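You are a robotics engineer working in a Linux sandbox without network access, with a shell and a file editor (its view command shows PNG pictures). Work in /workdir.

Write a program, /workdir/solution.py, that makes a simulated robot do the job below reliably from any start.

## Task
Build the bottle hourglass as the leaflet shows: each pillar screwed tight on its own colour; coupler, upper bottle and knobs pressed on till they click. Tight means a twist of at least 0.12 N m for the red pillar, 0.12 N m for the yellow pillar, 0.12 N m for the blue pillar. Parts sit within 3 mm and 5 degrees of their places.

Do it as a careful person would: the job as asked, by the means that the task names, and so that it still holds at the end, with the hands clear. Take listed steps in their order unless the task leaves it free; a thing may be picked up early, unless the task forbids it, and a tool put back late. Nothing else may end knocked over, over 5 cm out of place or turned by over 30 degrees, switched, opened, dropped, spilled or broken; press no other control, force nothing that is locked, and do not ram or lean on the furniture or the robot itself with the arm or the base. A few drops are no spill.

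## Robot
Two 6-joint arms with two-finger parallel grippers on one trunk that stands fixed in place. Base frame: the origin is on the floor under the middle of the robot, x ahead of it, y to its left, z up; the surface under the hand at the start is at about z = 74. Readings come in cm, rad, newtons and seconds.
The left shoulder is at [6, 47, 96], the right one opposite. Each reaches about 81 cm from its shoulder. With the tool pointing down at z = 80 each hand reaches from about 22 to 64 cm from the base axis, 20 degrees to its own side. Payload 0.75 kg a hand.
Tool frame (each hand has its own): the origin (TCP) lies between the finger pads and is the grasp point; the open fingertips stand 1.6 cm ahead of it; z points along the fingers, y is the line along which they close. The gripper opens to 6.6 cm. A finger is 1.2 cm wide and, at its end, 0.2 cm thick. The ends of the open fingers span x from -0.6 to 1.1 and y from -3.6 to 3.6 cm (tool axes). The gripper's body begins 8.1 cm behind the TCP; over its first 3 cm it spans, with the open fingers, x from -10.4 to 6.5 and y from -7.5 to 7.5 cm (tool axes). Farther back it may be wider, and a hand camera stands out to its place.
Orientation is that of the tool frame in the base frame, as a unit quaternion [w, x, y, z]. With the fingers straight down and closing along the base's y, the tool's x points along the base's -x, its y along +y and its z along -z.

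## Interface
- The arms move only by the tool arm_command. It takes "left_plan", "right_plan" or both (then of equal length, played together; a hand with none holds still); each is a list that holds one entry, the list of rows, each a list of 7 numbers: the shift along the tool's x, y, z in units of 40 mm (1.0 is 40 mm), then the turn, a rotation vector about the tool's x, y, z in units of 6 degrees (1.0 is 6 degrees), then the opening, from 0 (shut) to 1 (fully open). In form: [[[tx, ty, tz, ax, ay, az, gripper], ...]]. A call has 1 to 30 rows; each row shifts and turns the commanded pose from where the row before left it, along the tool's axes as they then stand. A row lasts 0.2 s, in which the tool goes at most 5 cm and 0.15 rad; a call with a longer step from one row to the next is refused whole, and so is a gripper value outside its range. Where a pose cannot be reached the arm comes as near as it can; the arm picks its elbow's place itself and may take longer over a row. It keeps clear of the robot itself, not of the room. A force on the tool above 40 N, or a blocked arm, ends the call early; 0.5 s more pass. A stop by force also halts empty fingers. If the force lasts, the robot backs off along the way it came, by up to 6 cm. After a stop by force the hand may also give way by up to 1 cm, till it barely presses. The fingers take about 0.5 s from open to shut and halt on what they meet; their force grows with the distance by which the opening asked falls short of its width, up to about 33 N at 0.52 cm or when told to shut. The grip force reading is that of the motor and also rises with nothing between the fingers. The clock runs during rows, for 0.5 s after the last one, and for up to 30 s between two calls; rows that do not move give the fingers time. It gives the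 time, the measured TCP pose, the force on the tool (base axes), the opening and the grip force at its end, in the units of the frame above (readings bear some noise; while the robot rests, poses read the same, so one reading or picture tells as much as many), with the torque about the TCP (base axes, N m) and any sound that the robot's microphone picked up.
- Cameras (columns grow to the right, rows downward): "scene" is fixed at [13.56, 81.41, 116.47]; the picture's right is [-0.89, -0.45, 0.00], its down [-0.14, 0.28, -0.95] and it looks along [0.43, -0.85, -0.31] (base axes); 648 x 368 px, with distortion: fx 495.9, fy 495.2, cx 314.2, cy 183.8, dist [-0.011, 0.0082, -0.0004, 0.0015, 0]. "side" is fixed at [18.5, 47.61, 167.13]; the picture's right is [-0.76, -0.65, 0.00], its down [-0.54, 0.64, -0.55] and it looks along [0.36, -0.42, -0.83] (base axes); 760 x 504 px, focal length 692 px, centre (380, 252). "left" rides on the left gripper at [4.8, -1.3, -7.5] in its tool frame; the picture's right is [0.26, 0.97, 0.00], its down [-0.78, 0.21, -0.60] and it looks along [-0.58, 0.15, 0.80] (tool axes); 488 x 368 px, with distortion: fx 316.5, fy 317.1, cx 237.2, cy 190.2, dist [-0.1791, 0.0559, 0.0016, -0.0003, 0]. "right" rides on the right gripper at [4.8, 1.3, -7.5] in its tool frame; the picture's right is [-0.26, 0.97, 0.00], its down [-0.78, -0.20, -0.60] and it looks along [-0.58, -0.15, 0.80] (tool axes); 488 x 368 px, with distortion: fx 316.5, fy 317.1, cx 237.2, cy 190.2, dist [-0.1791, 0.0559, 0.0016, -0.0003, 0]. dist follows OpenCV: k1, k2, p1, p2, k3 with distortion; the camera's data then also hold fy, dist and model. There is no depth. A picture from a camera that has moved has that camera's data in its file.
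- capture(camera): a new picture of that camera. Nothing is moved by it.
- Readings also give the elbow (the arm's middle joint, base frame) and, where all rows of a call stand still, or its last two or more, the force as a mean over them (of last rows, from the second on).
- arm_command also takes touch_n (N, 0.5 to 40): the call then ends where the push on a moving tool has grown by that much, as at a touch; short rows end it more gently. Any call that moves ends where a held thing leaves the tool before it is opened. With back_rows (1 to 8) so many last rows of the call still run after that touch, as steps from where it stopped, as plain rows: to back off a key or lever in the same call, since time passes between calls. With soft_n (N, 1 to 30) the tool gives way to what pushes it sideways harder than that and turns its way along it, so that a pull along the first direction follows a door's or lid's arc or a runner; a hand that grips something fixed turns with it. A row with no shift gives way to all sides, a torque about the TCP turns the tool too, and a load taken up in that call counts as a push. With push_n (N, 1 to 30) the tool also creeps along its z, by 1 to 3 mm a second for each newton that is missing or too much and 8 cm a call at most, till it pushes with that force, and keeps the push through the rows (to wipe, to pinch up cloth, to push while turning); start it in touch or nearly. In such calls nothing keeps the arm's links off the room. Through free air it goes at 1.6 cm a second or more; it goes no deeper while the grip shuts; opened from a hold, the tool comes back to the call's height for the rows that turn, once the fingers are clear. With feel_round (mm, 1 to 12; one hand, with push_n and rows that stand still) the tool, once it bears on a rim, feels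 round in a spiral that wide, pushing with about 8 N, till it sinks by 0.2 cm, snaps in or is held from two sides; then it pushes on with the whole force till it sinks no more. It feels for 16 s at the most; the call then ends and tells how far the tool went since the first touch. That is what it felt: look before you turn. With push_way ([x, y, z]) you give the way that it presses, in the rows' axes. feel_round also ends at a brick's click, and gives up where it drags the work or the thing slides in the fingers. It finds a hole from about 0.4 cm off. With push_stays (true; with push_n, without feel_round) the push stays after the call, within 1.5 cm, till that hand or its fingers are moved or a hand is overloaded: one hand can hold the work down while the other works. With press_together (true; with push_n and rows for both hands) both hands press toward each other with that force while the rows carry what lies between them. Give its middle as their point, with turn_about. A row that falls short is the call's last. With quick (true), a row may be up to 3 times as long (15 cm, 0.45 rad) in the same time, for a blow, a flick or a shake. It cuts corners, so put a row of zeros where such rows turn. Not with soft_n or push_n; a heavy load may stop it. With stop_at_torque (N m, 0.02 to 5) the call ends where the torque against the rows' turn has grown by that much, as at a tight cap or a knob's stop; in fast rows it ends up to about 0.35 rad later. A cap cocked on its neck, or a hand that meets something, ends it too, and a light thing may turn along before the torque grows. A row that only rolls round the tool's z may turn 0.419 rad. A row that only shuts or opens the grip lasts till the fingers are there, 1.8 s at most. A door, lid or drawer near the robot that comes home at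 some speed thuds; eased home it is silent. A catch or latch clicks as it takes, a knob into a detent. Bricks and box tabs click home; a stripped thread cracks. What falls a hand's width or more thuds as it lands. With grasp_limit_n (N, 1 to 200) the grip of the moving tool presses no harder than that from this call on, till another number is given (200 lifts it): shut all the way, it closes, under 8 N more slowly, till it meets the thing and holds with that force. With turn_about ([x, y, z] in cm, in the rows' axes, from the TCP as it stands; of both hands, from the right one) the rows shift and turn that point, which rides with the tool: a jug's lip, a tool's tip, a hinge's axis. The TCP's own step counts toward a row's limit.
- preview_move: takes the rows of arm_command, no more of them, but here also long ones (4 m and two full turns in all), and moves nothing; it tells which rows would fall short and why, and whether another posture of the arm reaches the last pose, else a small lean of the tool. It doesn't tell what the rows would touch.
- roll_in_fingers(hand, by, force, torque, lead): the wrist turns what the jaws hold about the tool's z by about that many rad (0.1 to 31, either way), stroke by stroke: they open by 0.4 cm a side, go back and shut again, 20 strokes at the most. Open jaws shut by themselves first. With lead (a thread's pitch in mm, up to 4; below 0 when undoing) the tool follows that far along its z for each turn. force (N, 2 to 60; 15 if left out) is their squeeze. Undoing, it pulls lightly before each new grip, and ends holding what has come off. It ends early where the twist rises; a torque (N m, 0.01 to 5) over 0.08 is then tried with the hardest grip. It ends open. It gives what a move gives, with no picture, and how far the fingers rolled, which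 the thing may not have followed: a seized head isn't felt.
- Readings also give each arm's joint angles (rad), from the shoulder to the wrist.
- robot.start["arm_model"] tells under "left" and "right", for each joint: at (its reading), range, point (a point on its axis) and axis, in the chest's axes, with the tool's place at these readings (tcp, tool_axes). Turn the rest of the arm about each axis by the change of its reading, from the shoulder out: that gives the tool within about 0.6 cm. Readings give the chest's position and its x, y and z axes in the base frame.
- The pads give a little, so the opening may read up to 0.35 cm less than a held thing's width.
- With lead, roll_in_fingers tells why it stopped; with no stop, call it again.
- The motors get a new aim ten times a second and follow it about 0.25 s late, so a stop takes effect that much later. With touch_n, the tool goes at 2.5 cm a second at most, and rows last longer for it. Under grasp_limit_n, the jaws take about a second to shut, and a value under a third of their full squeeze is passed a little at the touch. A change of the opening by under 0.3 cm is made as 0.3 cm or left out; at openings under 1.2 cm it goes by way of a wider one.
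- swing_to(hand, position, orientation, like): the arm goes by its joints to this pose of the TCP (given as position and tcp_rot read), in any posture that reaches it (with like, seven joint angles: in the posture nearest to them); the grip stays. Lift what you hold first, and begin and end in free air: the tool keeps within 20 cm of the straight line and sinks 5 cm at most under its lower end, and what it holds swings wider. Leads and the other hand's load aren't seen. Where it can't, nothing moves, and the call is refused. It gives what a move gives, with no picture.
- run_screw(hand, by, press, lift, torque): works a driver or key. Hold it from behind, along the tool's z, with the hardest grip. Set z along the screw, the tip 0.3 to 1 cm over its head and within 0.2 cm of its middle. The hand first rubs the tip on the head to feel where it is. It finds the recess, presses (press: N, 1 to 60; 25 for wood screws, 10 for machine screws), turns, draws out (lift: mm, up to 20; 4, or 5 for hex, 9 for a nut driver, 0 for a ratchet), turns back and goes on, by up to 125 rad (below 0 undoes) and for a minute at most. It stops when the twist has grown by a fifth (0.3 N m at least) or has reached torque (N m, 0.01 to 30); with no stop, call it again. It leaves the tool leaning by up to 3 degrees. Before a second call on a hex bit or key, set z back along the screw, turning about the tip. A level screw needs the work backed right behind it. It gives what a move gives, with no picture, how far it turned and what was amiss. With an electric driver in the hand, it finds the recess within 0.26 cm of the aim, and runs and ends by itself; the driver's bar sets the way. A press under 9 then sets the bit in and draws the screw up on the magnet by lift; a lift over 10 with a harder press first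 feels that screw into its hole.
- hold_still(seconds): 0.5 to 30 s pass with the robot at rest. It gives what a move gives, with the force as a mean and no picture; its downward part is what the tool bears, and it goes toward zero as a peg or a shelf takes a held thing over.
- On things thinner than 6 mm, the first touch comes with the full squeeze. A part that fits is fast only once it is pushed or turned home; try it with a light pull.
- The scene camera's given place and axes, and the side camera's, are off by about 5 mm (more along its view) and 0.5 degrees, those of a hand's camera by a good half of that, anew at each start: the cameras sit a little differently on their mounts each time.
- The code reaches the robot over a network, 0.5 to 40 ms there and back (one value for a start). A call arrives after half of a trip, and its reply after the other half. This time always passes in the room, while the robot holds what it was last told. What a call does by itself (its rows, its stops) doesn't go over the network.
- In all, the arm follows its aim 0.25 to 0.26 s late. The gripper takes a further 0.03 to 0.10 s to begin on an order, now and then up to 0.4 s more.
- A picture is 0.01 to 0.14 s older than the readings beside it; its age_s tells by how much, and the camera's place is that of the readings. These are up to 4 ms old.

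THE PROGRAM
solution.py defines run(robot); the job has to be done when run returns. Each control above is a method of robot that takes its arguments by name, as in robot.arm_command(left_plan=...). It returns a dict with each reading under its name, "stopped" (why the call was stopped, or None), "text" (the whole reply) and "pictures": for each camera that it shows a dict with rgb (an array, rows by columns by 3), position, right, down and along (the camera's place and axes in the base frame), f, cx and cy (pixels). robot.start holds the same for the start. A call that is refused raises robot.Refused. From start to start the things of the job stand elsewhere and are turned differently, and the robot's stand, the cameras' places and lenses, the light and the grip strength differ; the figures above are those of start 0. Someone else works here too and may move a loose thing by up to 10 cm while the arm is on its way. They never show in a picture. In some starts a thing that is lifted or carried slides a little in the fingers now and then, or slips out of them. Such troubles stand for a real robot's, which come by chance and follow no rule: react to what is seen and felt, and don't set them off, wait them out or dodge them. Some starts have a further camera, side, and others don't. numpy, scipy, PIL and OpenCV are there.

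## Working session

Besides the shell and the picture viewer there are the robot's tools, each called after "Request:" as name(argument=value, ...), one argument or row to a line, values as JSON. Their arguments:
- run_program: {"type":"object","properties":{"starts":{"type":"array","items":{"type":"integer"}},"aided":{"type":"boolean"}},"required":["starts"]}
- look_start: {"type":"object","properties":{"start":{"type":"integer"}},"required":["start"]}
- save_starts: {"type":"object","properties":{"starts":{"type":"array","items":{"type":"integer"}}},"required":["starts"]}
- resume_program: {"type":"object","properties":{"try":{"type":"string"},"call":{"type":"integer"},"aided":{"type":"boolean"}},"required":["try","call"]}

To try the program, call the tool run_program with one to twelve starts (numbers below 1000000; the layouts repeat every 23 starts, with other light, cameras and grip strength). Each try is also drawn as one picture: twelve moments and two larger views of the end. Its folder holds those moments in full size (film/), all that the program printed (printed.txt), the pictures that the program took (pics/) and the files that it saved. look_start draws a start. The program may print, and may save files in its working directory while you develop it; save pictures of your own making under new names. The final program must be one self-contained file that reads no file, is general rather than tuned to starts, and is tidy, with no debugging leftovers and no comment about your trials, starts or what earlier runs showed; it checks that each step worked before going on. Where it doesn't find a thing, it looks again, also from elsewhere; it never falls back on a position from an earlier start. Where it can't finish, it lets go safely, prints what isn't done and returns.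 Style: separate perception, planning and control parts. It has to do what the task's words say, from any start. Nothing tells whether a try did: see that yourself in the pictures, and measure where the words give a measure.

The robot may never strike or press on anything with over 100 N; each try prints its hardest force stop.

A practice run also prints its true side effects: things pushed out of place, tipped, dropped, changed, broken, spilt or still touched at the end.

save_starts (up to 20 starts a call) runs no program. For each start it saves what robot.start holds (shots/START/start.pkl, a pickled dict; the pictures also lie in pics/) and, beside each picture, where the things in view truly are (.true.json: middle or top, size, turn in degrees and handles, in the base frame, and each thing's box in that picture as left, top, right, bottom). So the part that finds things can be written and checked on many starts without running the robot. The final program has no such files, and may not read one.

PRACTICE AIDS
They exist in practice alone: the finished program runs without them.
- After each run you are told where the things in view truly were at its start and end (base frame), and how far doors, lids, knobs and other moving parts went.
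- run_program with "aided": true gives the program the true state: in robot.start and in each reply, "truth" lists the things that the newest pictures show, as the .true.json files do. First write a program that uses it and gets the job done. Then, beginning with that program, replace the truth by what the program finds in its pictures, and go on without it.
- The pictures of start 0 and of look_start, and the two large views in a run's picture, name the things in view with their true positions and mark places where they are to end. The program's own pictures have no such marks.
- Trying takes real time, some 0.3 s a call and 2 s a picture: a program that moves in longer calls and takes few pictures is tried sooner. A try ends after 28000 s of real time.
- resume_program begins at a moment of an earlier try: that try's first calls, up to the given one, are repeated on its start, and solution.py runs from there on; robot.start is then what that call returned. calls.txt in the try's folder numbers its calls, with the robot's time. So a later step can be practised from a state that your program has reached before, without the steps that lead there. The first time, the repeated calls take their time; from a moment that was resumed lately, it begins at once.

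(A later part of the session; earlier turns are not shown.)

```bash
cd /workdir; cat src/20* src/25*
```

```text
# ======================================================================================
# Models
# ======================================================================================

TABLE = 74.0
TRAY_FLOOR = 74.6
PILLAR_CIRCLE = 5.6
PILLAR_COLOURS = ("red", "yellow", "blue")


def along_polyline(corners, spacing):
    """Points about evenly spread along a chain of corners."""
    corners = np.asarray(corners, float)
    return np.vstack([np.linspace(a, b, int(np.linalg.norm(b - a) / spacing) + 1, endpoint=False)
                      for a, b in zip(corners, corners[1:])] + [corners[-1:]])


def circle(radius, count, centre=(0, 0)):
    angles = np.arange(count) * 2 * np.pi / count
    return np.c_[np.cos(angles), np.sin(angles)] * radius + centre


def at_height(points, height):
    return np.c_[points, np.full(len(points), height)]


class Outline:
    """The signed distance to polygons in a plane, read from a table."""

    CELL = 0.03

    def __init__(self, *polygons):
        self.low, self.high = polygons[0].min(0) - 1.5, polygons[0].max(0) + 1.5
        mask = np.zeros(((self.high - self.low) / self.CELL + 2).astype(int)[::-1], np.uint8)
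        cv2.fillPoly(mask, [np.round((p - self.low) / self.CELL).astype(np.int32) for p in polygons], 1)
        self.table = self.CELL * (cv2.distanceTransform(1 - mask, cv2.DIST_L2, 0)
                                  - cv2.distanceTransform(mask, cv2.DIST_L2, 0))

    def distance(self, u, v):
        near_u, near_v = np.clip(u, self.low[0], self.high[0]), np.clip(v, self.low[1], self.high[1])
        rows, columns = (near_v - self.low[1]) / self.CELL + 0.5, (near_u - self.low[0]) / self.CELL + 0.5
        return self.table[rows.astype(int), columns.astype(int)] + np.hypot(u - near_u, v - near_v)


class Convex:
    """The convex hull of some corners."""

    def __init__(self, corners, spacing=None):
        self.points = corners = np.asarray(corners, float)
        self.looks, self.clear, self.middle = [self], False, corners.mean(0)
        hull = ConvexHull(corners)
        self.planes = np.unique(hull.equations.round(4), axis=0)
        if spacing:
            shares = np.array([(a, b, 24 - a - b) for a in range(25) for b in range(25 - a)]) / 24
            dense = np.vstack([shares @ corners[face] for face in hull.simplices])
            kept = np.unique(np.round(dense / spacing), axis=0, return_index=True)[1]
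            self.points = np.vstack([corners, dense[kept]])

    def distance(self, points):
        return (points @ self.planes[:, :3].T + self.planes[:, 3]).max(-1)


def box(xs, ys, zs, spacing=None):
    return Convex(list(itertools.product(xs, ys, zs)), spacing)


class Lathe:
    """A turned shape. Its profile lists radius, height and the material from there to the next."""

    symmetry = 48

    def __init__(self, *profile, showing=()):
        self.profile = np.array([corner[:2] for corner in profile], float)
        self.materials = [corner[2] for corner in profile]
        self.radius, self.height = self.profile.max(0)
        self.middle = UP * self.height / 2
        self.looks, self.clear = [self, *showing], "glass" in self.materials
        self.outline = Outline(np.vstack([self.profile, self.profile[:1], self.profile[:1] * [-1, 1],
                                          self.profile[::-1] * [-1, 1], self.profile[:1] * [-1, 1]]))
        self.points = np.vstack([at_height(circle(r, int(r * 7) + 4), z)
                                 for r, z in along_polyline(self.profile, 1.0)])

    def distance(self, points):
        return self.outline.distance(np.hypot(points[..., 0], points[..., 1]), points[..., 2])


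class Plate:
    """A flat shape with round holes, each as radius and centre, and round spots of other materials."""

    def __init__(self, corners, height, material, symmetry=1, holes=(), spots=()):
        self.corners, self.height, self.material, self.symmetry = corners, height, material, symmetry
        self.holes, self.spots, self.looks, self.clear = list(holes), list(spots), [self], False
        self.radius, self.middle = np.linalg.norm(corners, axis=1).max(), UP * height / 2
        self.outline = Outline(corners, *[circle(r, 24, centre) for r, centre in holes])
        rim = along_polyline(np.vstack([corners, corners[:1]]), 1.0)
        self.points = np.vstack([at_height(rim, 0), at_height(rim, height)])

    def distance(self, points):
        across = self.outline.distance(points[..., 0], points[..., 1])
        return np.maximum(across, np.abs(points[..., 2] - self.height / 2) - self.height / 2)


def tube(outer, inner, height, material, base=0.0):
    return Lathe((inner, base, material), (outer, base, material), (outer, height, material), (inner, height, material))


def flipped(profile):
    """The profile of a turned shape that stands on its head."""
    height = max(z for _, z, _ in profile)
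    return [(r, height - z, below[2]) for (r, z, _), below in zip(profile, profile[-1:] + profile[:-1])][::-1]


def pillar_shape(colour):
    return Lathe((0, 0, "brass"), (0.35, 0, "brass"), (0.35, 0.85, "wood"), (0.95, 0.85, "wood"),
                 (0.95, 1.3, "wood"), (0.68, 2.5, "wood"), (0.71, 4.04, colour), (0.71, 6.63, "wood"),
                 (0.72, 10, "wood"), (0.64, 15.05, "wood"), (1.13, 16.03, colour), (1.13, 18.5, "wood"),
                 (0.8, 19.07, "wood"), (0.8, 19.89, "wood"), (0.38, 19.89, "brass"), (0.38, 22.62, "brass"),
                 (0, 22.7, "brass"))


def yoke_shape():
    half = np.array([(0.94, 1.63), (1.25, 1.43), (2.4, 1.1), (6.2, 1.1), (6.8, 0.55)])
    arm = at_height(np.vstack([half * [1, -1], half[:0:-1]]), 0)
    corners = np.vstack([arm @ about_z(k * 120 * DEG).T for k in range(3)])[:, :2]
    return Plate(corners, 1.0, "wood", 3, [(0.75, (0, 0))] + [(0.43, centre) for centre in PILLAR_SPOTS])


PILLAR_SPOTS = circle(PILLAR_CIRCLE, 3)
FOOT = Plate(circle(7.8, 90), 2.2, "wood", 1, [(0.7, (0, 0))] + [(0.38, centre) for centre in PILLAR_SPOTS],
             [(1.455, centre, colour) for centre, colour in zip(PILLAR_SPOTS, PILLAR_COLOURS)])
PILLARS = {colour: pillar_shape(colour) for colour in PILLAR_COLOURS}
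YOKE = yoke_shape()
CUP_PROFILE = [(0, 0, "beech"), (0.55, 0, "beech"), (0.67, 0.12, "beech"), (0.67, 0.85, "cork"), (2.68, 0.85, "cork"),
               (2.68, 2.29, "cork"), (2.26, 2.29, "cork"), (2.26, 1.29, "cork"), (0, 1.29, "cork")]
BOTTLE_PROFILE = [(0, 0, "glass"), (1.95, 0, "glass"), (2.19, 0.25, "glass"), (2.19, 5.16, "glass"), (1.8, 6.1, "glass"),
                  (1.27, 6.8, "glass"), (0.92, 7.25, "glass"), (0.92, 9, "glass"), (0, 9, "glass")]
LOWER_CUP, UPPER_CUP = Lathe(*CUP_PROFILE), Lathe(*flipped(CUP_PROFILE))
SAND_BOTTLE = Lathe(*BOTTLE_PROFILE, showing=[tube(1.93, 0, 4.18, "sand", 0.6)])
EMPTY_BOTTLE = Lathe(*flipped(BOTTLE_PROFILE), showing=[tube(2.25, 2.19, 5.0, "tape", 4.3)])
COUPLER = Lathe((0, 1.4, "brass"), (0.97, 1.4, "black"), (0.97, 0, "black"), (1.27, 0, "black"), (1.39, 0.12, "black"),
                (1.39, 2.19, "brass"), (1.39, 2.61, "black"), (1.39, 2.88, "black"), (1.27, 3.0, "black"),
                (0.97, 3.0, "black"), (0.97, 1.6, "brass"), (0, 1.6, "brass"))
COLLAR = tube(0.96, 0.48, 0.8, "brass")
KNOB = Lathe((0, 1.2, "hole"), (0.42, 1.2, "hole"), (0.42, 0, "beech"), (0.62, 0, "beech"), (0.87, 0.35, "beech"),
             (1.04, 0.9, "beech"), (1.07, 1.35, "beech"), (0.88, 1.8, "beech"), (0.5, 2.18, "beech"), (0, 2.3, "beech"))


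@dataclass(eq=False)
class Body:
    """A shape with its pose, as far as it is known."""

    name: str
    shape: object
    pose: np.ndarray = None
    lean: float = np.pi

    @property
    def middle(self):
        return transform(self.pose, self.shape.middle)


def tray_fittings(pegs, sockets):
    """The floor, back wall, rims, pegs and sockets of a tray, as shapes with their places on it."""
    boxes = [box((-15, 15), (-13, 13), (0, 0.6)), box((14.5, 15), (-13, 13), (0, 4.2)),
             box((-15, -14.6), (-13, 13), (0, 1.1)), box((-15, 15), (-13, -12.6), (0, 1.1)),
             box((-15, 15), (12.6, 13), (0, 1.1))]
    return ([(shape, (0, 0, 0)) for shape in boxes] + [(tube(0.32, 0, 0.6, "grey"), (*spot, 0.6)) for spot in pegs]
            + [(shape, (*spot, 0.6)) for shape, spot in sockets])


TRAY = Plate(np.array([(-15, -13), (15, -13), (15, 13), (-15, 13)], float), 1.1, "grey")
RACK_SPOTS = {"yellow": (9.5, -8), "red": (9.5, 0), "blue": (9.5, 8)}
FRAME_TRAY = tray_fittings(itertools.product((-12, -6.7), (1, 5.2, 9.4)),
                           [(tube(1.55, 1.05, 2.5, "grey"), spot) for spot in RACK_SPOTS.values()])
BOTTLE_TRAY = tray_fittings([], [(tube(1.8, 1.0, 1.5, "grey"), (8, -7)), (tube(1.8, 0.75, 0.9, "grey"), (-10, 7.5))])
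ROOM = [Body("robot platform", box((-40, 18), (-70, 70), (0, 84)), np.eye(4)),
        Body("leaflet", box((73.5, 100), (-70, 70), (0, 103)), np.eye(4))]


class Gripper:
    """The hull of a hand in its tool frame: convex pieces, and points on them with their padding."""

    FINGER = ((1.47, -0.12, 0.85, 0.0, 0.2), (-3.6, -1.9, 1.85, 0.44, 2.25),
              (-5.1, -2.58, 2.7, 0.57, 2.5), (-6.0, -1.85, 1.9, 0.65, 2.3), (-7.5, -1.85, 1.85, 0.0, 2.3))

    def __init__(self, side):
        self.side = side
        levels = [np.array([(x, y, z) for x in (x0, x1) for y in (y0, y1)]) for z, x0, x1, y0, y1 in self.FINGER]
        stretches = (np.vstack(levels[:2]), 0.5), (np.vstack(levels[1:4]), 0.8), (np.vstack(levels[3:]), 1.3)
        self.fingers = [(Convex(corners * [1, way, 1], spacing), way)
                        for corners, spacing in stretches for way in (1, -1)]
        self.housing = [box((-1.65, 1.65), (-7.6, 7.6), (-9.9, -7.5), 1.6),
                        box((1.6, 6.35), (-1.3 * side - 1, -1.3 * side + 1), (-10.5, -7.2), 1.3),
                        box((-10.5, -4), (-2.3, 2.3), (-14.2, -9.2), 1.6),
                        box((-3.8, 2.9), (-3, 3), (-22, -8.7), 3)]

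    def pieces(self, opening):
        """The convex pieces, each with its place in the tool frame."""
        return ([(shape, np.array([0, way * opening / 2, 0])) for shape, way in self.fingers]
                + [(shape, np.zeros(3)) for shape in self.housing])

    def cloud(self, opening):
        pieces = self.pieces(opening)
        padding = [np.full(len(shape.points), 0.2 * (shape in self.housing)) for shape, _ in pieces]
        return np.vstack([shape.points + place for shape, place in pieces]), np.concatenate(padding)

class ArmModel:
    """Kinematics of one arm, as its motors read it and as it truly stands.

    The true hand differs from the reading by an offset in each joint and a slight lean of the
    shoulder; the camera sits a little off its given place. These errors are calibrated.
    """

    ERROR_SPREAD = np.r_[np.array([1.2, 0.7, 0.7, 3, 3, 3]) * DEG,
                         [0.15] * 3, [0.3 * DEG] * 3, [0.3] * 3, [0.3 * DEG] * 3]
    ELBOW_STRAIGHT = 0.28
    LINK = box((-4, 4), (-4, 4), (-3, 32))

    def __init__(self, name, start):
        model = start["arm_model"][name]
        real = [0, 1, 3, 4, 5, 6]
        points, at = np.array(model["point"]), np.array(model["at"])
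        self.name = name
        self.side = 1 if name == "left" else -1
        self.shoulder = points[1] + start["chest position"]
        self.limits = np.array(model["range"])[real].T
        self.upper = np.linalg.norm(points[3] - points[1])
        self.fore = np.linalg.norm(points[5] - points[3])
        self.hand = np.linalg.norm(model["tcp"] - points[5])
        outward = level(-self.side * at[0])
        self.crank = np.arctan2((points[3] - points[1]) @ outward, points[3][2] - points[1][2]) - at[1]
        self.mount = inverse(self.read_pose(at[real])) @ camera_pose(start["pictures"][name])
        self.errors = np.zeros(18)
        self.gripper = Gripper(self.side)

    def chain(self, q):
        """The joints' axes, the elbow, the wrist and the tool's pose."""
        waist = about_z(-self.side * q[0])
        elbow = self.shoulder + waist @ about_y(q[1] + self.crank)[:, 2] * self.upper
        forearm = waist @ about_y(q[1] + q[2])
        wrist = elbow + forearm[:, 2] * self.fore
        rolled = forearm @ about_z(-self.side * q[3])
        tool = rolled @ about_y(q[4]) @ about_z(-self.side * q[5])
        axes = np.array([-self.side * UP, waist[:, 1], waist[:, 1], -self.side * forearm[:, 2],
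                         rolled[:, 1], -self.side * tool[:, 2]])
        return axes, elbow, wrist, make_pose(wrist + tool[:, 2] * self.hand, tool)

    def read_pose(self, q):
        return self.chain(q)[3]

    def jacobian(self, q):
        axes, elbow, wrist, tool = self.chain(q)
        pivots = np.array([self.shoulder, self.shoulder, elbow, wrist, wrist, wrist])
        return np.c_[np.cross(axes, tool[:3, 3] - pivots), axes].T

    def stand(self, errors):
        return make_pose(self.shoulder) @ small_pose(errors[6:12]) @ make_pose(-self.shoulder)

    def true_pose(self, q, errors=None):
        errors = self.errors if errors is None else errors
        return self.stand(errors) @ self.read_pose(q + errors[:6])

    def true_mount(self, errors=None):
        return self.mount @ small_pose((self.errors if errors is None else errors)[12:])

    def true_camera(self, q, given, errors=None):
        """Where the camera truly is, from the place that comes with its picture."""
        errors = self.errors if errors is None else errors
        return self.true_pose(q, errors) @ inverse(self.read_pose(q)) @ given @ small_pose(errors[12:])

    def readings_for(self, pose):
        """The two sets of joint readings, elbow up, at which the motors read this pose."""
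        reach = pose[:3, 3] - pose[:3, 2] * self.hand - self.shoulder
        span, a, b = np.linalg.norm(reach), self.upper, self.fore
        if not 15 < span < a + b - 0.01:
            return []
        azimuth, slope = heading(reach), np.arctan2(np.hypot(*reach[:2]), reach[2])
        upper = slope - np.arccos((a * a + span * span - b * b) / (2 * a * span)) - self.crank
        fore = slope + np.arccos((b * b + span * span - a * a) / (2 * b * span))
        wrist = (about_z(azimuth) @ about_y(fore)).T @ pose[:3, :3]
        return [np.array([-self.side * azimuth, upper, fore - upper,
                          -self.side * np.arctan2(sign * wrist[1, 2], sign * wrist[0, 2]),
                          sign * np.arccos(np.clip(wrist[2, 2], -1, 1)),
                          -self.side * np.arctan2(sign * wrist[2, 1], -sign * wrist[2, 0])]) for sign in (1, -1)]

    def nearest_reading(self, pose, like):
        return min(self.readings_for(pose), key=lambda q: np.abs(q - like).sum(), default=like)

    def postures(self, pose):
        """The joint readings, well within their ranges, at which the true hand has this pose."""
        found = [q - self.errors[:6] for q in self.readings_for(inverse(self.stand(self.errors)) @ pose)]
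        return [q for q in found if q[2] - self.crank > self.ELBOW_STRAIGHT
                and np.all(q > self.limits[0] + 0.06) and np.all(q < self.limits[1] - 0.06)]

    def nearest_posture(self, pose, like):
        return min(self.postures(pose), key=lambda q: np.abs(q - like).sum(), default=None)

    def trace(self, q, poses, spacing=1.5):
        """The postures along straight lines from q through poses; None marks where they break off."""
        start = self.true_pose(q)
        for pose in poses:
            change = difference(pose, start)
            count = int(max(np.linalg.norm(change[:3]), 20 * np.linalg.norm(change[3:])) / spacing) + 1
            for part in np.arange(1, count + 1) / count:
                last, q = q, self.nearest_posture(nudged(start, change * part), q)
                if q is None or np.abs(q - last).max() > 0.3 * spacing:
                    yield None
                    return
                yield q
            start = pose

    def line(self, q, poses):
        found = list(self.trace(q, poses))
        return None if found[-1] is None else found

    def strain(self, q):
        """How ill a posture suits fine work: a straight wrist or elbow, or a twisted forearm."""
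        return (4 * max(0.0, 0.35 - abs(q[4])) + 2 * max(0.0, 0.55 - q[2] + self.crank)
                + 0.1 * abs(q[3]) + 0.5 * max(0.0, abs(q[3]) - 1.9) + 0.5 * max(0.0, abs(q[4]) - 1.3))

    def links(self, q):
        """The poses of the upper arm, the forearm and the tool, each with z along it."""
        _, elbow, wrist, tool = self.chain(q + self.errors[:6])
        waist = about_z(-self.side * (q[0] + self.errors[0]))
        stand = self.stand(self.errors)
        return (stand @ make_pose(self.shoulder, waist @ about_y(q[1] + self.crank)),
                stand @ make_pose(elbow, waist @ about_y(q[1] + q[2])), stand @ tool)

    def bodies(self, q, opening):
        upper, forearm, tool = self.links(q)
        return ([Body("finger" if shape not in self.gripper.housing else "hand", shape, tool @ make_pose(place))
                 for shape, place in self.gripper.pieces(opening)]
                + [Body("arm", self.LINK, upper), Body("arm", self.LINK, forearm)])

    def gravity_torques(self, q):
        """The torque of the arm's weight about each joint, N m."""
        axes, elbow, wrist, tool = self.chain(q)
        hand, forearm, upper = 6.0 * tool[:3, 2], 1.3 * (wrist - elbow), 2.0 * (elbow - self.shoulder)
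        levers = np.array([hand * 0, hand + forearm + upper, hand + forearm, hand, hand, hand])
        return 0.098 * np.sum(axes * np.cross(levers, -UP), axis=1)


def camera_pose(picture):
    u, _, vt = np.linalg.svd(np.c_[picture["right"], picture["down"], picture["along"]])
    return make_pose(picture["position"], u @ vt)
```

```bash
cd /workdir; cat src/28* src/30*
```

```text
# Each material's colours, from pale to deep, as log(red / green) and log(blue / green), and their scatter.
COLOURS = {"red": ((0.5, -0.05), (1.6, -0.45), 0.18), "yellow": ((0.04, -0.35), (0.33, -1.95), 0.14),
           "blue": ((-0.03, 0.3), (-0.35, 0.8), 0.16), "wood": ((0.14, -0.1), (0.55, -0.5), 0.11),
           "brass": ((0.03, -0.22), (0.35, -1.4), 0.11), "cork": ((0.21, -0.33), (0.48, -0.85), 0.09),
           "sand": ((0.38, -0.35), (0.75, -1.7), 0.14), "beech": ((0.11, -0.28), (0.33, -0.5), 0.08),
           "black": ((0.0, 0.0), (0.06, -0.1), 0.1), "grey": ((0.0, 0.02), (0.04, -0.04), 0.08),
           "tape": ((0.05, -0.07), (0.17, -0.24), 0.07)}
DULL = ("wood", "black", "glass")


# ======================================================================================
# Perception
# ======================================================================================

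@dataclass
class Edges:
    """Points on the edges of a shape, each with a second point along its edge and a third on its face."""

    points: np.ndarray
    ahead: np.ndarray
    inside: np.ndarray
    materials: np.ndarray

    @staticmethod
    def of(points, along, inward, material):
        return Edges(points, points + 0.02 * unit(along), points + 0.02 * unit(inward), np.full(len(points), material))

    @staticmethod
    def joined(pieces):
        return Edges(*[np.concatenate(column) for column in zip(*[vars(p).values() for p in pieces])])

    def where(self, kept):
        return Edges(*[column[kept] for column in vars(self).values()])

    def moved(self, pose):
        return Edges(transform(pose, self.points), transform(pose, self.ahead), transform(pose, self.inside), self.materials)


def lathe_edges(shape, eye, spacing):
    """The rims, paint borders and side contours of a turned shape, as seen from an eye in its frame."""
    corners, pieces = shape.profile, []
    steps = np.roll(corners, -1, axis=0) - corners
    normals = unit(steps[:, ::-1] * [1, -1])
    for k, (radius, height) in enumerate(corners):
        material, before = shape.materials[k], shape.materials[k - 1]
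        if radius > 0:
            outward = at_height(circle(1, int(2 * np.pi * radius / spacing) + 6), 0)
            points, along = outward * radius + height * UP, np.cross(UP, outward)
            seen = [np.sum((eye - points) * (outward * r + z * UP), axis=1) > 0 for r, z in normals[[k - 1, k]]]
            bend = normals[k - 1] @ steps[k] / np.linalg.norm(steps[k])
            marked = seen[0] & seen[1] & (material != before or normals[k - 1] @ normals[k] < 0.7)
            faces = (before, -steps[k - 1]), (material, steps[k])
            for side, (face, (r, z)) in enumerate(faces):
                kept = seen[side] & ~seen[1 - side] & (bend < 0) | marked & (side == (before in DULL))
                pieces.append(Edges.of(points, along, outward * r + z * UP, face).where(kept))
        if normals[k, 0] > 0.2:
            count = int(np.linalg.norm(steps[k]) / spacing) + 1
            r, z = (corners[k] + np.outer((np.arange(count) + 0.5) / count, steps[k])).T
            cosine = (r - normals[k, 1] / normals[k, 0] * (eye[2] - z)) / max(np.hypot(*eye[:2]), 1e-6)
            for way in (1, -1):
                angles = heading(eye) + way * np.arccos(np.clip(cosine, -1, 1))
                outward = np.c_[np.cos(angles), np.sin(angles), 0 * angles]
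                pieces.append(Edges.of(outward * r[:, None] + np.outer(z, UP), outward * steps[k, 0] + steps[k, 1] * UP,
                                       -outward * normals[k, 0] - normals[k, 1] * UP, material).where(abs(cosine) < 0.97))
    return Edges.joined(pieces)


def plate_edges(shape, eye, spacing):
    """The outline of a plate and the holes and paint spots on the face that an eye in its frame sees."""
    near, far = (shape.height, 0) if eye[2] > shape.height / 2 else (0, shape.height)
    rim = along_polyline(np.vstack([shape.corners, shape.corners[:1]]), 1.5 * spacing)
    middles, along = (rim[1:] + rim[:-1]) / 2, at_height(np.diff(rim, axis=0), 0)
    inward = np.cross(UP, along)
    facing = np.sum((eye - at_height(middles, far)) * inward, axis=1) < 0
    pieces = [Edges.of(at_height(middles, near), along, inward, shape.material),
              Edges.of(at_height(middles, far), along, 0 * along + (near - far) * UP, shape.material).where(facing)]
    for radius, centre, material in [(*hole, "hole") for hole in shape.holes] + shape.spots:
        outward = at_height(circle(1, int(2 * np.pi * radius / spacing) + 6), 0)
        pieces.append(Edges.of(outward * radius + [*centre, near], np.cross(UP, outward), -outward, material))
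    return Edges.joined(pieces)


def hidden(points, eyes, bodies, margin):
    """Which points are hidden from their eyes, found by stepping along the lines of sight."""
    rays = eyes - points
    lengths = np.linalg.norm(rays, axis=1)
    rays, covered = rays / lengths[:, None], np.zeros(len(points), bool)
    for body in bodies:
        into = inverse(body.pose)
        starts, ways = transform(into, points), rays @ into[:3, :3].T + 1e-9
        bounds = np.array([body.shape.points.min(0) - 0.3, body.shape.points.max(0) + 0.3])
        crossings = np.sort((bounds[:, None] - starts) / ways, axis=0)
        first, last = np.maximum(crossings[0].max(1), 0.2), np.minimum(crossings[1].min(1), lengths - 2)
        rows = np.flatnonzero((first < last) & ~covered)
        if len(rows):
            travel = np.linspace(first[rows], last[rows], 8 + 2 * int((last - first)[rows].max()))
            distances = body.shape.distance(starts[rows] + travel[..., None] * ways[rows])
            covered[rows] = np.any(distances < np.minimum(margin, 0.25 * travel - 0.1), axis=0)
    return covered


def colour_likeness(rgb, material):
    """How like a material each pixel's colour is, from 0 to 255."""
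    pale, deep, scatter = COLOURS[material]
    red, green, blue = cv2.split(np.log(rgb + 8))
    u, v, (du, dv) = red - green - pale[0], blue - green - pale[1], np.subtract(deep, pale).tolist()
    share = np.clip((u * du + v * dv) / (du * du + dv * dv), 0, 1)
    return (255 * np.exp(((u - share * du) ** 2 + (v - share * dv) ** 2) / (-2 * scatter ** 2))).astype(np.uint8)


class Picture:
    """A picture with its camera, and the pieces of the robot that may be in the way."""

    def __init__(self, data, arm, q, robot_bodies):
        self.arm, self.q, self.given, self.robot_bodies = arm, q, camera_pose(data), robot_bodies
        self.camera, self.maps = arm.true_camera(q, self.given), {}
        self.focal = np.array([data["f"], data.get("fy", data["f"])])
        self.centre = np.array([data["cx"], data["cy"]])
        self.distortion = np.array(data.get("dist", np.zeros(5)), float)
        self.size = np.array(data["rgb"].shape[1::-1])
        self.rgb = cv2.GaussianBlur(data["rgb"].astype(np.float32), (0, 0), 0.7)
        dx, dy = [cv2.Sobel(self.rgb, cv2.CV_32F, *order, scale=1 / 8) for order in ((1, 0), (0, 1))]
        self.slopes = np.dstack([(dx * dx).sum(2), 2 * (dx * dy).sum(2), (dy * dy).sum(2)])

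    def project(self, points, camera=None):
        """Pixels of points; those far out of view come to lie outside the picture."""
        seen = transform(inverse(self.camera if camera is None else camera), points)
        flat = np.clip(seen[..., :2] / np.maximum(seen[..., 2:], 0.01), -1.4, 1.4)
        k1, k2, p1, p2, k3 = self.distortion
        x, y = flat[..., 0], flat[..., 1]
        r = x * x + y * y
        skew = np.stack([2 * p1 * x * y + p2 * (r + 2 * x * x), p1 * (r + 2 * y * y) + 2 * p2 * x * y], axis=-1)
        return (flat * (1 + r * (k1 + r * (k2 + r * k3)))[..., None] + skew) * self.focal + self.centre

    def on_level(self, pixels, height):
        """The points at a height that are seen at these pixels."""
        matrix = np.array([[self.focal[0], 0, self.centre[0]], [0, self.focal[1], self.centre[1]], [0, 0, 1]])
        flat = cv2.undistortPoints(np.asarray(pixels, float).reshape(-1, 1, 2), matrix, self.distortion)[:, 0]
        rays = at_height(flat, 1) @ self.camera[:3, :3].T
        return self.camera[:3, 3] + rays * (height - self.camera[2, 3]) / np.minimum(rays[:, 2:], -0.01)

    def within(self, pixels, border=3):
        return np.all((pixels > border) & (pixels < self.size - border), axis=-1)

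    def shows(self, points, others=()):
        shown = self.within(self.project(points))
        shown[shown] = ~hidden(points[shown], self.camera[:3, 3], [*self.robot_bodies, *others], 0.15)
        return shown

    def outline(self, body, step):
        """The edges that a body turns to the camera, about `step` pixels apart."""
        eye = transform(inverse(body.pose), self.camera[:3, 3])
        spacing = step * np.linalg.norm(self.camera[:3, 3] - body.middle) / self.focal[0]
        edges = Edges.joined([(lathe_edges if isinstance(look, Lathe) else plate_edges)(look, eye, spacing)
                              for look in body.shape.looks]).moved(body.pose)
        return edges.where(~hidden(edges.points, self.camera[:3, 3], opaque([body]), -0.07))

    def edges(self, body, others, step=4.0):
        """The edges of a body that are in view."""
        edges = self.outline(body, step)
        return edges.where(self.shows(edges.points, opaque([other for other in others if other is not body])))

    def trace(self, edges):
        """The pixels of edges, and their normals in the picture, pointing off their faces."""
        pixels = self.project(edges.points)
        normals = unit(self.project(edges.ahead) - pixels)[:, ::-1] * [1, -1]
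        return pixels, normals * np.where(np.sum(normals * (self.project(edges.inside) - pixels), axis=1) > 0, -1, 1)[:, None]

    def fits(self, edges, normals, spots):
        """How well each edge, with its normal, suits the picture at each of a row of pixels."""
        slopes, (x, y) = sample(self.slopes, spots), normals.T[..., None].astype(np.float32)
        across = slopes[..., 0] * (1.7 * x * x - 0.7) + slopes[..., 1] * (1.7 * x * y) + slopes[..., 2] * (1.7 * y * y - 0.7)
        strength = np.sqrt(np.maximum(across, 0))
        return strength / (strength + 5) * self.likeness(edges.materials, spots - 1.5 * normals[:, None])

    def vote(self, edges, reach):
        """The shift in pixels, up to `reach`, at which the edges fit the picture best."""
        pixels, normals = self.trace(edges)
        ticks = np.arange(-int(reach), int(reach) + 1) * 1.0
        shifts = np.stack(np.meshgrid(ticks, ticks), axis=-1).reshape(-1, 2)
        scores = self.fits(edges, normals, pixels[:, None] + shifts).mean(0)
        return shifts[np.argmax(scores * (1 - 0.15 * np.sum(shifts ** 2, axis=1) / max(reach, 1) ** 2))]

    def likeness(self, materials, spots):
        """How well the colours at some pixels suit the materials, one material for each row of them."""
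        found = np.ones(spots.shape[:2], np.float32)
        for material in set(materials) & set(COLOURS):
            found[materials == material] = 0.2 + 0.8 / 255 * sample(self.map(material), spots[materials == material])
        return found

    def map(self, material):
        if material not in self.maps:
            self.maps[material] = colour_likeness(self.rgb, material)
        return self.maps[material]

    def free_view(self):
        """A mask of the pixels that the camera's own fingers leave free."""
        if "free" not in self.maps:
            mask = self.maps["free"] = np.pad(np.ones(self.size[::-1] - 8, np.uint8), 4)
            for body in self.robot_bodies:
                points = transform(body.pose, body.shape.points)
                if body.name == "finger" and np.linalg.norm(body.pose[:3, 3] - self.camera[:3, 3]) < 12:
                    cv2.fillConvexPoly(mask, cv2.convexHull(self.project(points).astype(np.int32)), 0)
        return self.maps["free"]

    def match(self, edges, reach, shift=(0, 0)):
        """For each edge, the offset along its normal to the step in colour that suits it best, and a weight."""
        pixels, normals = self.trace(edges)
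        ticks = np.arange(-np.ceil(reach) - 1, np.ceil(reach) + 1.1, 0.5)
        spots = (pixels + shift)[:, None] + ticks[:, None] * normals[:, None]
        colours = sum(sample(self.rgb, spots + side * normals[:, None, ::-1] * [1, -1], cv2.INTER_CUBIC)
                      for side in (-1, 0, 1)) / 3
        slopes = np.linalg.norm(colours[:, 2:] - colours[:, :-2], axis=2)
        before, slope, after = slopes[:, :-2], slopes[:, 1:-1], slopes[:, 2:]
        weights = ((slope >= before) & (slope > after) & (slope > 2)) * slope / (slope + 6)
        weights *= self.likeness(edges.materials, spots[:, 2:-2] - 1.5 * normals[:, None])
        best = np.arange(len(pixels)), np.argmax(weights * np.exp(-0.7 * (ticks[2:-2] / reach) ** 2), axis=1)
        finer = 0.25 * (before - after)[best] / np.minimum((before - 2 * slope + after)[best], -1e-6)
        return ticks[2:-2][best[1]] + np.clip(finer, -0.3, 0.3) + normals @ shift, weights[best]


def sample(image, spots, interpolation=cv2.INTER_LINEAR):
    return cv2.remap(image, spots.astype(np.float32), None, interpolation, borderMode=cv2.BORDER_REPLICATE)


def opaque(bodies):
    return [Body(body.name, look, body.pose) for body in bodies for look in body.shape.looks if not look.clear]


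STILL = np.full(6, 1e-5)


@dataclass
class Guess:
    """Bodies that move as one, and the spread of their shift and of their turn about a pivot, along some axes."""

    bodies: list
    spread: np.ndarray
    pivot: np.ndarray = None
    axes: np.ndarray = field(default_factory=lambda: np.eye(3))
    support: list = None
    doubt: np.ndarray = None


class Fit:
    """Moves guessed bodies, and the cameras a little, till their edges lie on the edges in the pictures."""

    CAMERA_SPREAD = np.array([0.12] * 3 + [0.2 * DEG] * 3)
    BANDS = (3.5, 3.0, 2.5, 2.0, 2.0)
    EDGE_NOISE = 0.5

    def __init__(self, pictures, guesses, others=(), camera_spread=CAMERA_SPREAD):
        self.pictures, self.guesses = pictures, guesses
        self.others = list({*others, *[body for guess in guesses for body in guess.bodies]})
        self.pivots = [guess.bodies[0].middle if guess.pivot is None else guess.pivot for guess in guesses]
        self.pivots += [picture.camera[:3, 3] for picture in pictures]
        scales = [np.kron(np.eye(2), guess.axes) / guess.spread for guess in guesses]
        self.prior = block_diag(*[scale @ scale.T for scale in scales], *[np.diag(camera_spread ** -2)] * len(pictures))
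        self.changes = np.zeros((len(self.pivots), 6))
        self.leeway = [np.linalg.norm(guess.spread[:3]) + np.linalg.norm(camera_spread[:3]) for guess in guesses]

    def run(self, reach=28):
        """Each guess is first searched for, up to `reach` pixels off; with none it is only refined."""
        for stage, band in list(enumerate(self.BANDS))[0 if reach else 3:]:
            pairs = []
            for (i, guess), (k, picture) in itertools.product(enumerate(self.guesses), enumerate(self.pictures)):
                edges = Edges.joined([picture.edges(body, self.others) for body in guess.bodies])
                if len(edges.points) < 8:
                    continue
                scale = picture.focal[0] / np.linalg.norm(edges.points.mean(0) - picture.camera[:3, 3])
                shift = np.zeros(2) if stage else picture.vote(edges, min(1.3 * self.leeway[i] * scale + 2, reach))
                pixels, normals = picture.trace(edges)
                offsets, weights = picture.match(edges, band, shift)
                pairs.append([i, k, edges.points, normals, np.sum(pixels * normals, axis=1) + offsets, weights])
            for softness in (band / 2 if stage else 8, band / 2, band / 3):
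                misses = self.improve(pairs, softness)
        for i, guess in enumerate(self.guesses):
            fits = [np.minimum(pair[5] / 0.5, 1) / (1 + miss ** 4) for pair, miss in zip(pairs, misses) if pair[0] == i]
            guess.support = np.concatenate(fits + [np.zeros(0)])
        return self

    def improve(self, pairs, softness):
        """One Gauss-Newton step; it gives each edge's miss in pixels."""
        normal, gradient, misses = self.prior.copy(), self.prior @ self.changes.ravel(), []
        for i, k, points, normals, targets, weights in pairs:
            picture, j = self.pictures[k], len(self.guesses) + k
            offsets = np.sum(picture.project(points + 0.01 * np.eye(4, 3)[:, None]) * normals, axis=2)
            slopes, miss = (offsets[:3] - offsets[3]).T / 0.01, offsets[3] - targets
            jacobian = np.zeros((len(points), *self.changes.shape))
            jacobian[:, i] = np.c_[slopes, np.cross(points - self.pivots[i], slopes)]
            jacobian[:, j] = -np.c_[slopes, np.cross(points - self.pivots[j], slopes)]
            jacobian = jacobian.reshape(len(points), -1)
            weighted = jacobian.T * weights / (1 + (miss / softness) ** 2) ** 2 / self.EDGE_NOISE ** 2
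            normal, gradient = normal + weighted @ jacobian, gradient + weighted @ miss
            misses.append(miss)
        self.covariance = np.linalg.inv(normal)
        steps = -(self.covariance @ gradient).reshape(-1, 6)
        motions = [make_pose(pivot) @ small_pose(step) @ make_pose(-pivot) for pivot, step in zip(self.pivots, steps)]
        for guess, motion in zip(self.guesses, motions):
            for body in guess.bodies:
                body.pose = motion @ body.pose
        for picture, motion in zip(self.pictures, motions[len(self.guesses):]):
            picture.camera = motion @ picture.camera
        for pair in pairs:
            pair[2] = transform(motions[pair[0]], pair[2])
        self.changes, self.pivots = self.changes + steps, self.pivots + steps[:, :3]
        return misses
```

```bash
cd /workdir; cat src/35* src/40* src/50*
```

```text
def paint_spots(picture, colour, height):
    """The middles of the patches of a paint that are about as large as a ring on the foot."""
    hue, saturation, value = cv2.split(cv2.cvtColor(picture.rgb.astype(np.uint8), cv2.COLOR_RGB2HSV))
    mask = {"red": ((hue < 5) | (hue > 168)) & (saturation > 90) & (value > 90),
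            "yellow": (hue > 19) & (hue < 36) & (saturation > 100) & (value > 120),
            "blue": (hue > 103) & (hue < 135) & (saturation > 60) & (value > 60)}[colour]
    for contour in cv2.findContours(mask.astype(np.uint8), cv2.RETR_EXTERNAL, cv2.CHAIN_APPROX_NONE)[0]:
        if len(contour) > 15:
            middle, radius = cv2.minEnclosingCircle(picture.on_level(contour, height)[:, :2].astype(np.float32))
            if 1.0 < radius < 2.1:
                yield np.array([*middle, TABLE])


def find_foot(picture, others):
    """The foot's pose as this picture shows it, from any two of its coloured rings, or None."""
    spots = [list(paint_spots(picture, colour, TABLE + FOOT.height)) for colour in PILLAR_COLOURS]
    best, camera = (0.55, None, picture.camera), picture.camera
    for i, j in ((0, 1), (1, 2), (2, 0)):
        side = PILLAR_SPOTS[j] - PILLAR_SPOTS[i]
        for a, b in itertools.product(spots[i], spots[j]):
            if abs(np.linalg.norm(b - a) / np.linalg.norm(side) - 1) < 0.15 and best[0] < 0.8:
                rotation = about_z(heading(b - a) - heading(side))
                middle = (a + b) / 2 - rotation[:, :2] @ (PILLAR_SPOTS[i] + side / 2)
                foot, picture.camera = Body("foot", FOOT, make_pose(middle, rotation)), camera
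                guess = Guess([foot], STILL)
                for _ in range(2):
                    Fit([picture], [guess], others, Calibration.LOOSE).run(reach=3)
                if len(guess.support) > 80 and guess.support.mean() > best[0]:
                    best = guess.support.mean(), foot.pose, picture.camera
    picture.camera = best[2]
    return best[1]


class Calibration:
    """Learns the errors of both arms, and the foot's place, from where the cameras see the foot.

    The foot gets a new place whenever it may have moved.
    """

    LOOSE = np.array([3.0] * 3 + [4 * DEG] * 3)
    NOISE = np.array([0.04] * 3 + [0.08 * DEG] * 3)

    def __init__(self, arms):
        self.arms, self.sightings, self.places = arms, [], []

    @property
    def foot_pose(self):
        return make_pose([*self.places[-1][:2], TABLE], about_z(self.places[-1][2]))

    def new_place(self, pose):
        self.places.append(np.array([*pose[:2, 3], heading(pose[:, 0])]))

    def add(self, picture, frame, others):
        """Takes in a picture whose camera has been fitted to the frame, the bodies fixed on the foot."""
        guess = Guess(frame, STILL)
        fit = Fit([picture], [guess], others, self.LOOSE).run(reach=0)
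        if guess.support.sum() < 60 or guess.support.mean() < 0.5:
            return False
        arm, q, given = picture.arm, picture.q, picture.given
        camera = arm.true_camera(q, given)
        slopes = np.zeros((6, len(self.arms), len(arm.errors)))
        slopes[:, self.arms.index(arm)] = np.transpose([
            difference(arm.true_camera(q, given, arm.errors + 1e-4 * change), camera) / 1e-4
            for change in np.eye(len(arm.errors))])
        weight = np.linalg.inv(fit.covariance[6:, 6:] + np.diag(self.NOISE ** 2))
        self.sightings.append((arm, q, given, inverse(frame[0].pose) @ picture.camera,
                               slopes.reshape(6, -1), weight, len(self.places) - 1))
        for _ in range(4):
            self.improve()
        return True

    def improve(self):
        """One Gauss-Newton step over all sightings, in which those that disagree count little."""
        errors = np.concatenate([arm.errors for arm in self.arms])
        prior = np.tile(ArmModel.ERROR_SPREAD, len(self.arms)) ** -2
        normal = np.diag(np.r_[prior, np.full(3 * len(self.places), 0.01)])
        gradient, self.surprises = np.r_[prior * errors, np.zeros(3 * len(self.places))], []
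        for arm, q, given, seen, slopes, weight, place in self.sightings:
            x, y, yaw = self.places[place]
            measured = make_pose([x, y, TABLE], about_z(yaw)) @ seen
            miss = difference(arm.true_camera(q, given), measured)
            moves = np.zeros((6, len(self.places), 3))
            moves[:, place] = np.c_[np.eye(6, 2), np.r_[np.cross(UP, measured[:3, 3] - [x, y, 0]), UP]]
            jacobian = np.c_[slopes, -moves.reshape(6, -1)]
            self.surprises.append(np.sqrt(miss @ weight @ miss))
            weighted = jacobian.T @ weight / max(1.0, self.surprises[-1] / 4)
            normal, gradient = normal + weighted @ jacobian, gradient + weighted @ miss
        step = -np.linalg.solve(normal, gradient)
        for arm, values in zip(self.arms, np.split(errors + step[:len(errors)], len(self.arms))):
            arm.errors = values
        self.places = list(self.places + step[len(errors):].reshape(-1, 3))


def resting(shape, rotation, spot, floor):
    """The pose of a shape that rests on a floor with its middle over a spot."""
    middle = rotation[:, 2] * shape.height / 2
    return make_pose([spot[0] - middle[0], spot[1] - middle[1], floor - (shape.points @ rotation[2]).min()], rotation)


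def floor_under(spot, things):
    on_tray = any(np.all(np.abs(transform(inverse(body.pose), [*spot[:2], TABLE])[:2]) < TRAY.corners[2])
                  for body in things if body.name == "tray floor")
    return TRAY_FLOOR if on_tray else TABLE


def nearest_pictures(pictures, points, count):
    """The pictures that show some of the points, the fullest and nearest first."""
    def worth(picture):
        share = sample(picture.free_view(), picture.project(points)[None], cv2.INTER_NEAREST).mean()
        return share / np.linalg.norm(picture.camera[:3, 3] - points.mean(0)) ** 2

    return [picture for picture in sorted(pictures, key=worth, reverse=True)[:count] if worth(picture) > 0]


def sweep(pictures, shape, rotations, area, step=0.25, tile=8.0):
    """Tries a resting shape all over an area; gives the best score, spot and rotation of each patch."""
    ticks = np.arange(step / 2, tile, step) - tile / 2
    shifts = np.stack(np.meshgrid(ticks, ticks), axis=-1).reshape(-1, 2)
    found = []
    for centre in itertools.product(*[np.arange(low + tile / 2, high + tile / 2, tile) for low, high in area]):
        corners = at_height(centre + circle(max(tile / 2, shape.radius), 8), TRAY_FLOOR + shape.height / 2)
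        chosen = nearest_pictures(pictures, corners, 3)
        scores = np.zeros((len(rotations), len(shifts)))
        for score, rotation in zip(scores, rotations):
            body, counts = Body("trial", shape, resting(shape, rotation, centre, TABLE + 0.3 * (shape is not TRAY))), 20
            for picture in chosen:
                edges = picture.outline(body, 5)
                edges = edges.where(np.linspace(0, len(edges.points) - 1, 40).astype(int))
                pixels, normals = picture.trace(edges)
                slopes = picture.project(edges.points + np.eye(2, 3)[:, None]) - pixels
                spots = pixels[:, None] + shifts @ slopes.transpose(1, 0, 2)
                free = sample(picture.free_view(), spots, cv2.INTER_NEAREST)
                score += np.sum(picture.fits(edges, normals, spots) * free, axis=0)
                counts = counts + free.sum(0)
            score /= counts
        best = scores.max(0).reshape(len(ticks), -1).astype(np.float32)
        for k in np.flatnonzero((best == cv2.dilate(best, np.ones((7, 7)))) & (best > 0.15)):
            found.append((best.flat[k], centre + shifts[k], rotations[scores[:, k].argmax()]))
    return sorted(found, key=lambda trial: -trial[0])


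def evidence(pictures, body, things):
    """How well pictures bear out a body: about 0.2 by chance and 0.4 to 0.8 where it is."""
    total, count = 0.0, 12
    for picture in pictures:
        edges = picture.edges(body, things, 3)
        if len(edges.points):
            pixels, normals = picture.trace(edges)
            total += picture.fits(edges, normals, pixels[:, None] + [[-0.5], [0.5]] * normals[:, None]).max(1).sum()
            count += len(pixels)
    return total / count


def settle(pictures, body, things, spread):
    """Fits a body to the pictures that show it best, and gives the evidence for it."""
    chosen = [copy.copy(picture) for picture in nearest_pictures(pictures, transform(body.pose, body.shape.points[::3]), 4)]
    Fit(chosen, [Guess([body], np.array(spread))], things).run(reach=6)
    return evidence(chosen, body, things)


def overlaps(body, things):
    """Whether a body takes up the room of any of the things."""
    for other in things:
        for a, b in ((body, other), (other, body)):
            points = transform(inverse(b.pose) @ a.pose, a.shape.points)
            if isinstance(b.shape, Lathe):
                inside = np.maximum(np.hypot(*points[:, :2].T) - b.shape.radius, np.abs(points[:, 2] - b.shape.height / 2) - b.shape.height / 2)
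            else:
                inside = b.shape.distance(points)
            if inside.min() < -0.15 and np.mean(inside < 0.1) > 0.1 or np.linalg.norm(a.middle - b.middle) < 0.8:
                return True
    return False


def candidates(pictures, shape, rotations, area, things, count, stilts=0.0):
    """The likeliest resting bodies of a shape that are not among the things, each with its evidence."""
    found = []
    for _, spot, rotation in sweep(pictures, shape, rotations, area):
        body = Body("", shape, resting(shape, rotation, spot, floor_under(spot, things) + stilts))
        if len(found) < count and not overlaps(body, things + [other for _, other in found]):
            found.append((settle(pictures, body, things, [0.4, 0.4, 0.03 + stilts, 0.005, 0.005, 0.07]), body))
    return [(score, body) for score, body in found if not overlaps(body, things)]


# ======================================================================================
# Planning
# ======================================================================================

@dataclass
class Load:
    """What a hand has between its fingers: their opening, and a shape with its pose in the tool frame."""

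    opening: float
    shape: object = None
    pose: np.ndarray = None
    lean: float = np.pi


class Space:
    """The room that one arm has among obstacles."""

    FAR, SAFE, FREE = 3.0, 2.2, 1.5
    FOREARM = np.outer(np.arange(4, 32, 3), UP)

    def __init__(self, arm, obstacles):
        self.arm, self.bodies = arm, list(obstacles)
        self.obstacles = [(body.shape, inverse(body.pose)) for body in obstacles]
        corners = [transform(body.pose, body.shape.points) for body in obstacles]
        self.low = np.array([c.min(0) for c in corners]) - self.FAR
        self.high = np.array([c.max(0) for c in corners]) + self.FAR

    def gaps(self, postures, load):
        """The least distance to anything at each posture, up to FAR."""
        cloud, padding = self.arm.gripper.cloud(load.opening)
        if load.shape is not None:
            cloud = np.vstack([cloud, transform(load.pose, load.shape.points)])
        padding = np.r_[padding, np.zeros(len(cloud) - len(padding)), np.full(len(self.FOREARM), 4.5)]
        links = [self.arm.links(q) for q in postures]
        points = np.array([np.vstack([transform(tool, cloud), transform(forearm, self.FOREARM)])
                           for _, forearm, tool in links], np.float32)
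        gaps = np.minimum((points[..., 2] - padding).min(1) - TABLE, self.FAR)
        lows, highs = points.min(1) - 2, points.max(1) + 2
        for (shape, into), low, high in zip(self.obstacles, self.low, self.high):
            near = np.flatnonzero(np.all((highs > low) & (lows < high), axis=1))
            if len(near):
                within = np.all(np.abs(points[near] - (low + high) / 2) < (high - low) / 2 + padding[:, None], axis=2)
                rows, columns = np.nonzero(within)
                distances = shape.distance(transform(into, points[near[rows], columns])) - padding[columns]
                np.minimum.at(gaps, near[rows], distances)
        return gaps

    def way_out(self, q, load, lift=0.0, ways=()):
        """The roomiest way from a tight spot into free air: up by `lift`, then along a line or two.

        It gives the least gap on the way and the postures, from q on.
        """
        pose = self.arm.true_pose(q)
        lifted = shifted(pose, lift * UP)
        rise = self.arm.line(q, [lifted]) if lift else []
        if rise is None:
            return -np.inf, []
        rise = [q] + rise
        start, back = self.gaps(rise, Load(load.opening)).min(), -pose[:3, 2]
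        flat = unit(back * [1, 1, 0] + 0.05 * UP)
        choices = [[19 * way] for way in (back, unit(back + UP), flat, *ways)]
        best = -np.inf, -np.inf, []
        for shifts in choices + [[26 * UP], [0.7 * flat + UP, 0.7 * flat + 26 * UP]]:
            traced = self.arm.trace(rise[-1], [shifted(lifted, shift) for shift in shifts], 1.2)
            line, gaps = [], np.zeros(0)
            while not np.any(gaps[1:] >= self.FREE) and gaps.min(initial=np.inf) > max(best[0] - 0.1, 0):
                more = [p for p in itertools.islice(traced, 4) if p is not None]
                if not more:
                    break
                line, gaps = line + more, np.r_[gaps, self.gaps(more, load)]
            if np.any(gaps[1:] >= self.FREE):
                count = np.argmax(gaps[1:] >= self.FREE) + 2
                least = min(start, gaps[:count].min())
                merit = min(least, 1.0) + 0.1 * min(gaps[:count].min(), 1.0) - 0.008 * count
                if merit > best[0]:
                    best = merit, least, rise + line[:count]
        return best[1:]

    def swing_path(self, start, end):
        steps = np.abs(end - start) @ [40, 40, 30, 10, 15, 8] / 2.5
        return list(np.linspace(start, end, int(steps) + 2))

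    def detours(self, q):
        """Postures like q, drawn up and back."""
        pose = self.arm.read_pose(q)
        inward = unit((self.arm.shoulder - pose[:3, 3]) * [1, 1, 0])
        found = [q]
        for up, back in list(itertools.product((0, 5, 12, 22), (0, 7, 17)))[1:]:
            via = np.r_[self.arm.nearest_reading(shifted(pose, up * UP + back * inward), q)[:3], q[3:]]
            via[4] -= (via[1:3] - q[1:3]).sum() * np.cos(q[3])
            if np.any(via != q) and np.all(via > self.arm.limits[0] + 0.06) and np.all(via < self.arm.limits[1] - 0.06):
                found.append(via)
        return found

    def route(self, start, end, load):
        """The postures to swing through from start to end, or None."""
        ends = [(self.arm.true_pose(q)[:3, 3], gap) for q, gap in zip((start, end), self.gaps([start, end], load))]
        known = {}

        def clear(a, b):
            key = a.tobytes() + b.tobytes()
            if key not in known:
                path = self.swing_path(a, b)
                poses = np.array([self.arm.true_pose(q) for q in path])
                needed = np.minimum(self.SAFE, np.min([min(gap, self.FREE) - 0.3 + 0.15 * np.linalg.norm(
                    poses[:, :3, 3] - place, axis=1) for place, gap in ends], axis=0))
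                upright = load.shape is None or max(tilt_of(pose @ load.pose) for pose in poses) <= load.lean
                known[key] = (upright and np.all(self.gaps(path[::4], load) >= needed[::4])
                              and np.all(self.gaps(path, load) >= needed))
            return known[key]

        def legs(*stops):
            return [(a, b) for a, b in zip(stops, stops[1:]) if np.any(a != b)]

        routes = [legs(start, a, b, end) for a in self.detours(start) for b in self.detours(end)]
        for route in sorted(routes, key=lambda r: sum(len(self.swing_path(*leg)) + 6 for leg in r)):
            if all(clear(*leg) for leg in route[:1] + route[::-1]):
                return [b for _, b in route]
        return None


@dataclass
class Grip:
    """A way to hold a part: the tool's pose in the part's frame, the width there and the opening to come with."""

    pose: np.ndarray
    width: float
    opening: float
    drawback: float = 0.0


def grips(spot, pitches, width, opening, depth=0.0, azimuth=0.0):
    """Grips on a spot of a part, which lies `depth` ahead of the TCP; the first pitch is liked best."""
    return [Grip(make_pose(spot, leaning(azimuth, pitch * DEG)) @ make_pose([-0.35, 0, -depth]),
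                 width, opening, 0.004 * abs(pitch - pitches[0])) for pitch in pitches]


@dataclass
class Stance:
    """A posture at a part, with the ways between it and free air, each starting at that posture."""

    merit: float
    q: np.ndarray
    loaded: list
    empty: list


def best_stance(space, shape, pose, grip, lift, opening, ways=(), least=0.08):
    """Finds the best turn round a part's axis at which to take it from a pose or leave it there."""
    held = Load(grip.width, shape, inverse(grip.pose))
    turns = np.arange(shape.symmetry) * 2 * np.pi / shape.symmetry
    postures = [q for angle in turns for q in space.arm.postures(pose @ make_pose(rotation=about_z(angle)) @ grip.pose)
                if abs(q[3]) < 2.4]
    if not postures:
        return None
    gaps = np.minimum(space.gaps(postures, Load(opening)), space.gaps(postures, Load(grip.width)))
    merits = np.minimum(gaps, 1.0) - [space.arm.strain(q) for q in postures]
    around = Space(space.arm, space.bodies + [Body("part", shape, pose)])
    best = None
    for k in [k for k in np.argsort(-merits) if gaps[k] > least][:6]:
        if best and best.merit > merits[k] - 0.05:
            break
        loaded_gap, loaded = space.way_out(postures[k], held, lift, ways)
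        empty_gap, empty = around.way_out(postures[k], Load(opening), 0, ways)
        gap = min(loaded_gap, gaps[k], empty_gap + 0.7)
        merit = min(gap, 1.0) - space.arm.strain(postures[k])
        if min(loaded_gap, empty_gap) > least and (best is None or merit > best.merit):
            best = Stance(merit, postures[k], loaded, empty)
    return best


def view_postures(arm, target, distance, swerve, elevation, roll, dodge=9 * DEG):
    """The postures from which the camera looks at a target, swerved from the shoulder's line to it.

    The target lies by `dodge` off the middle of the picture, on the side away from the fingers.
    """
    along = about_z(heading(target - arm.shoulder) + swerve * DEG) @ about_y(elevation * DEG)[:, 0]
    down = unit(UP - along * along[2])
    axes = np.c_[np.cross(down, along), down, along] @ about_z((roll - 15 * arm.side) * DEG) @ turn([-dodge, 0, 0])
    postures = arm.postures(make_pose(target - distance * along, axes) @ inverse(arm.true_mount()))
    return [q for q in postures if abs(q[3]) < 2.2 and abs(q[5]) < 2.7]


def nearest_view(space, target, least_distance, swerve, elevation, roll, load):
    """The posture in free air that has such a view from the least distance, or None."""
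    postures = [q for distance in least_distance * 1.09 ** np.arange(11)
                for q in view_postures(space.arm, target, distance, swerve, elevation, roll)]
    return next((q for q in postures if space.gaps([q], load)[0] > space.SAFE + 0.2), None)
```

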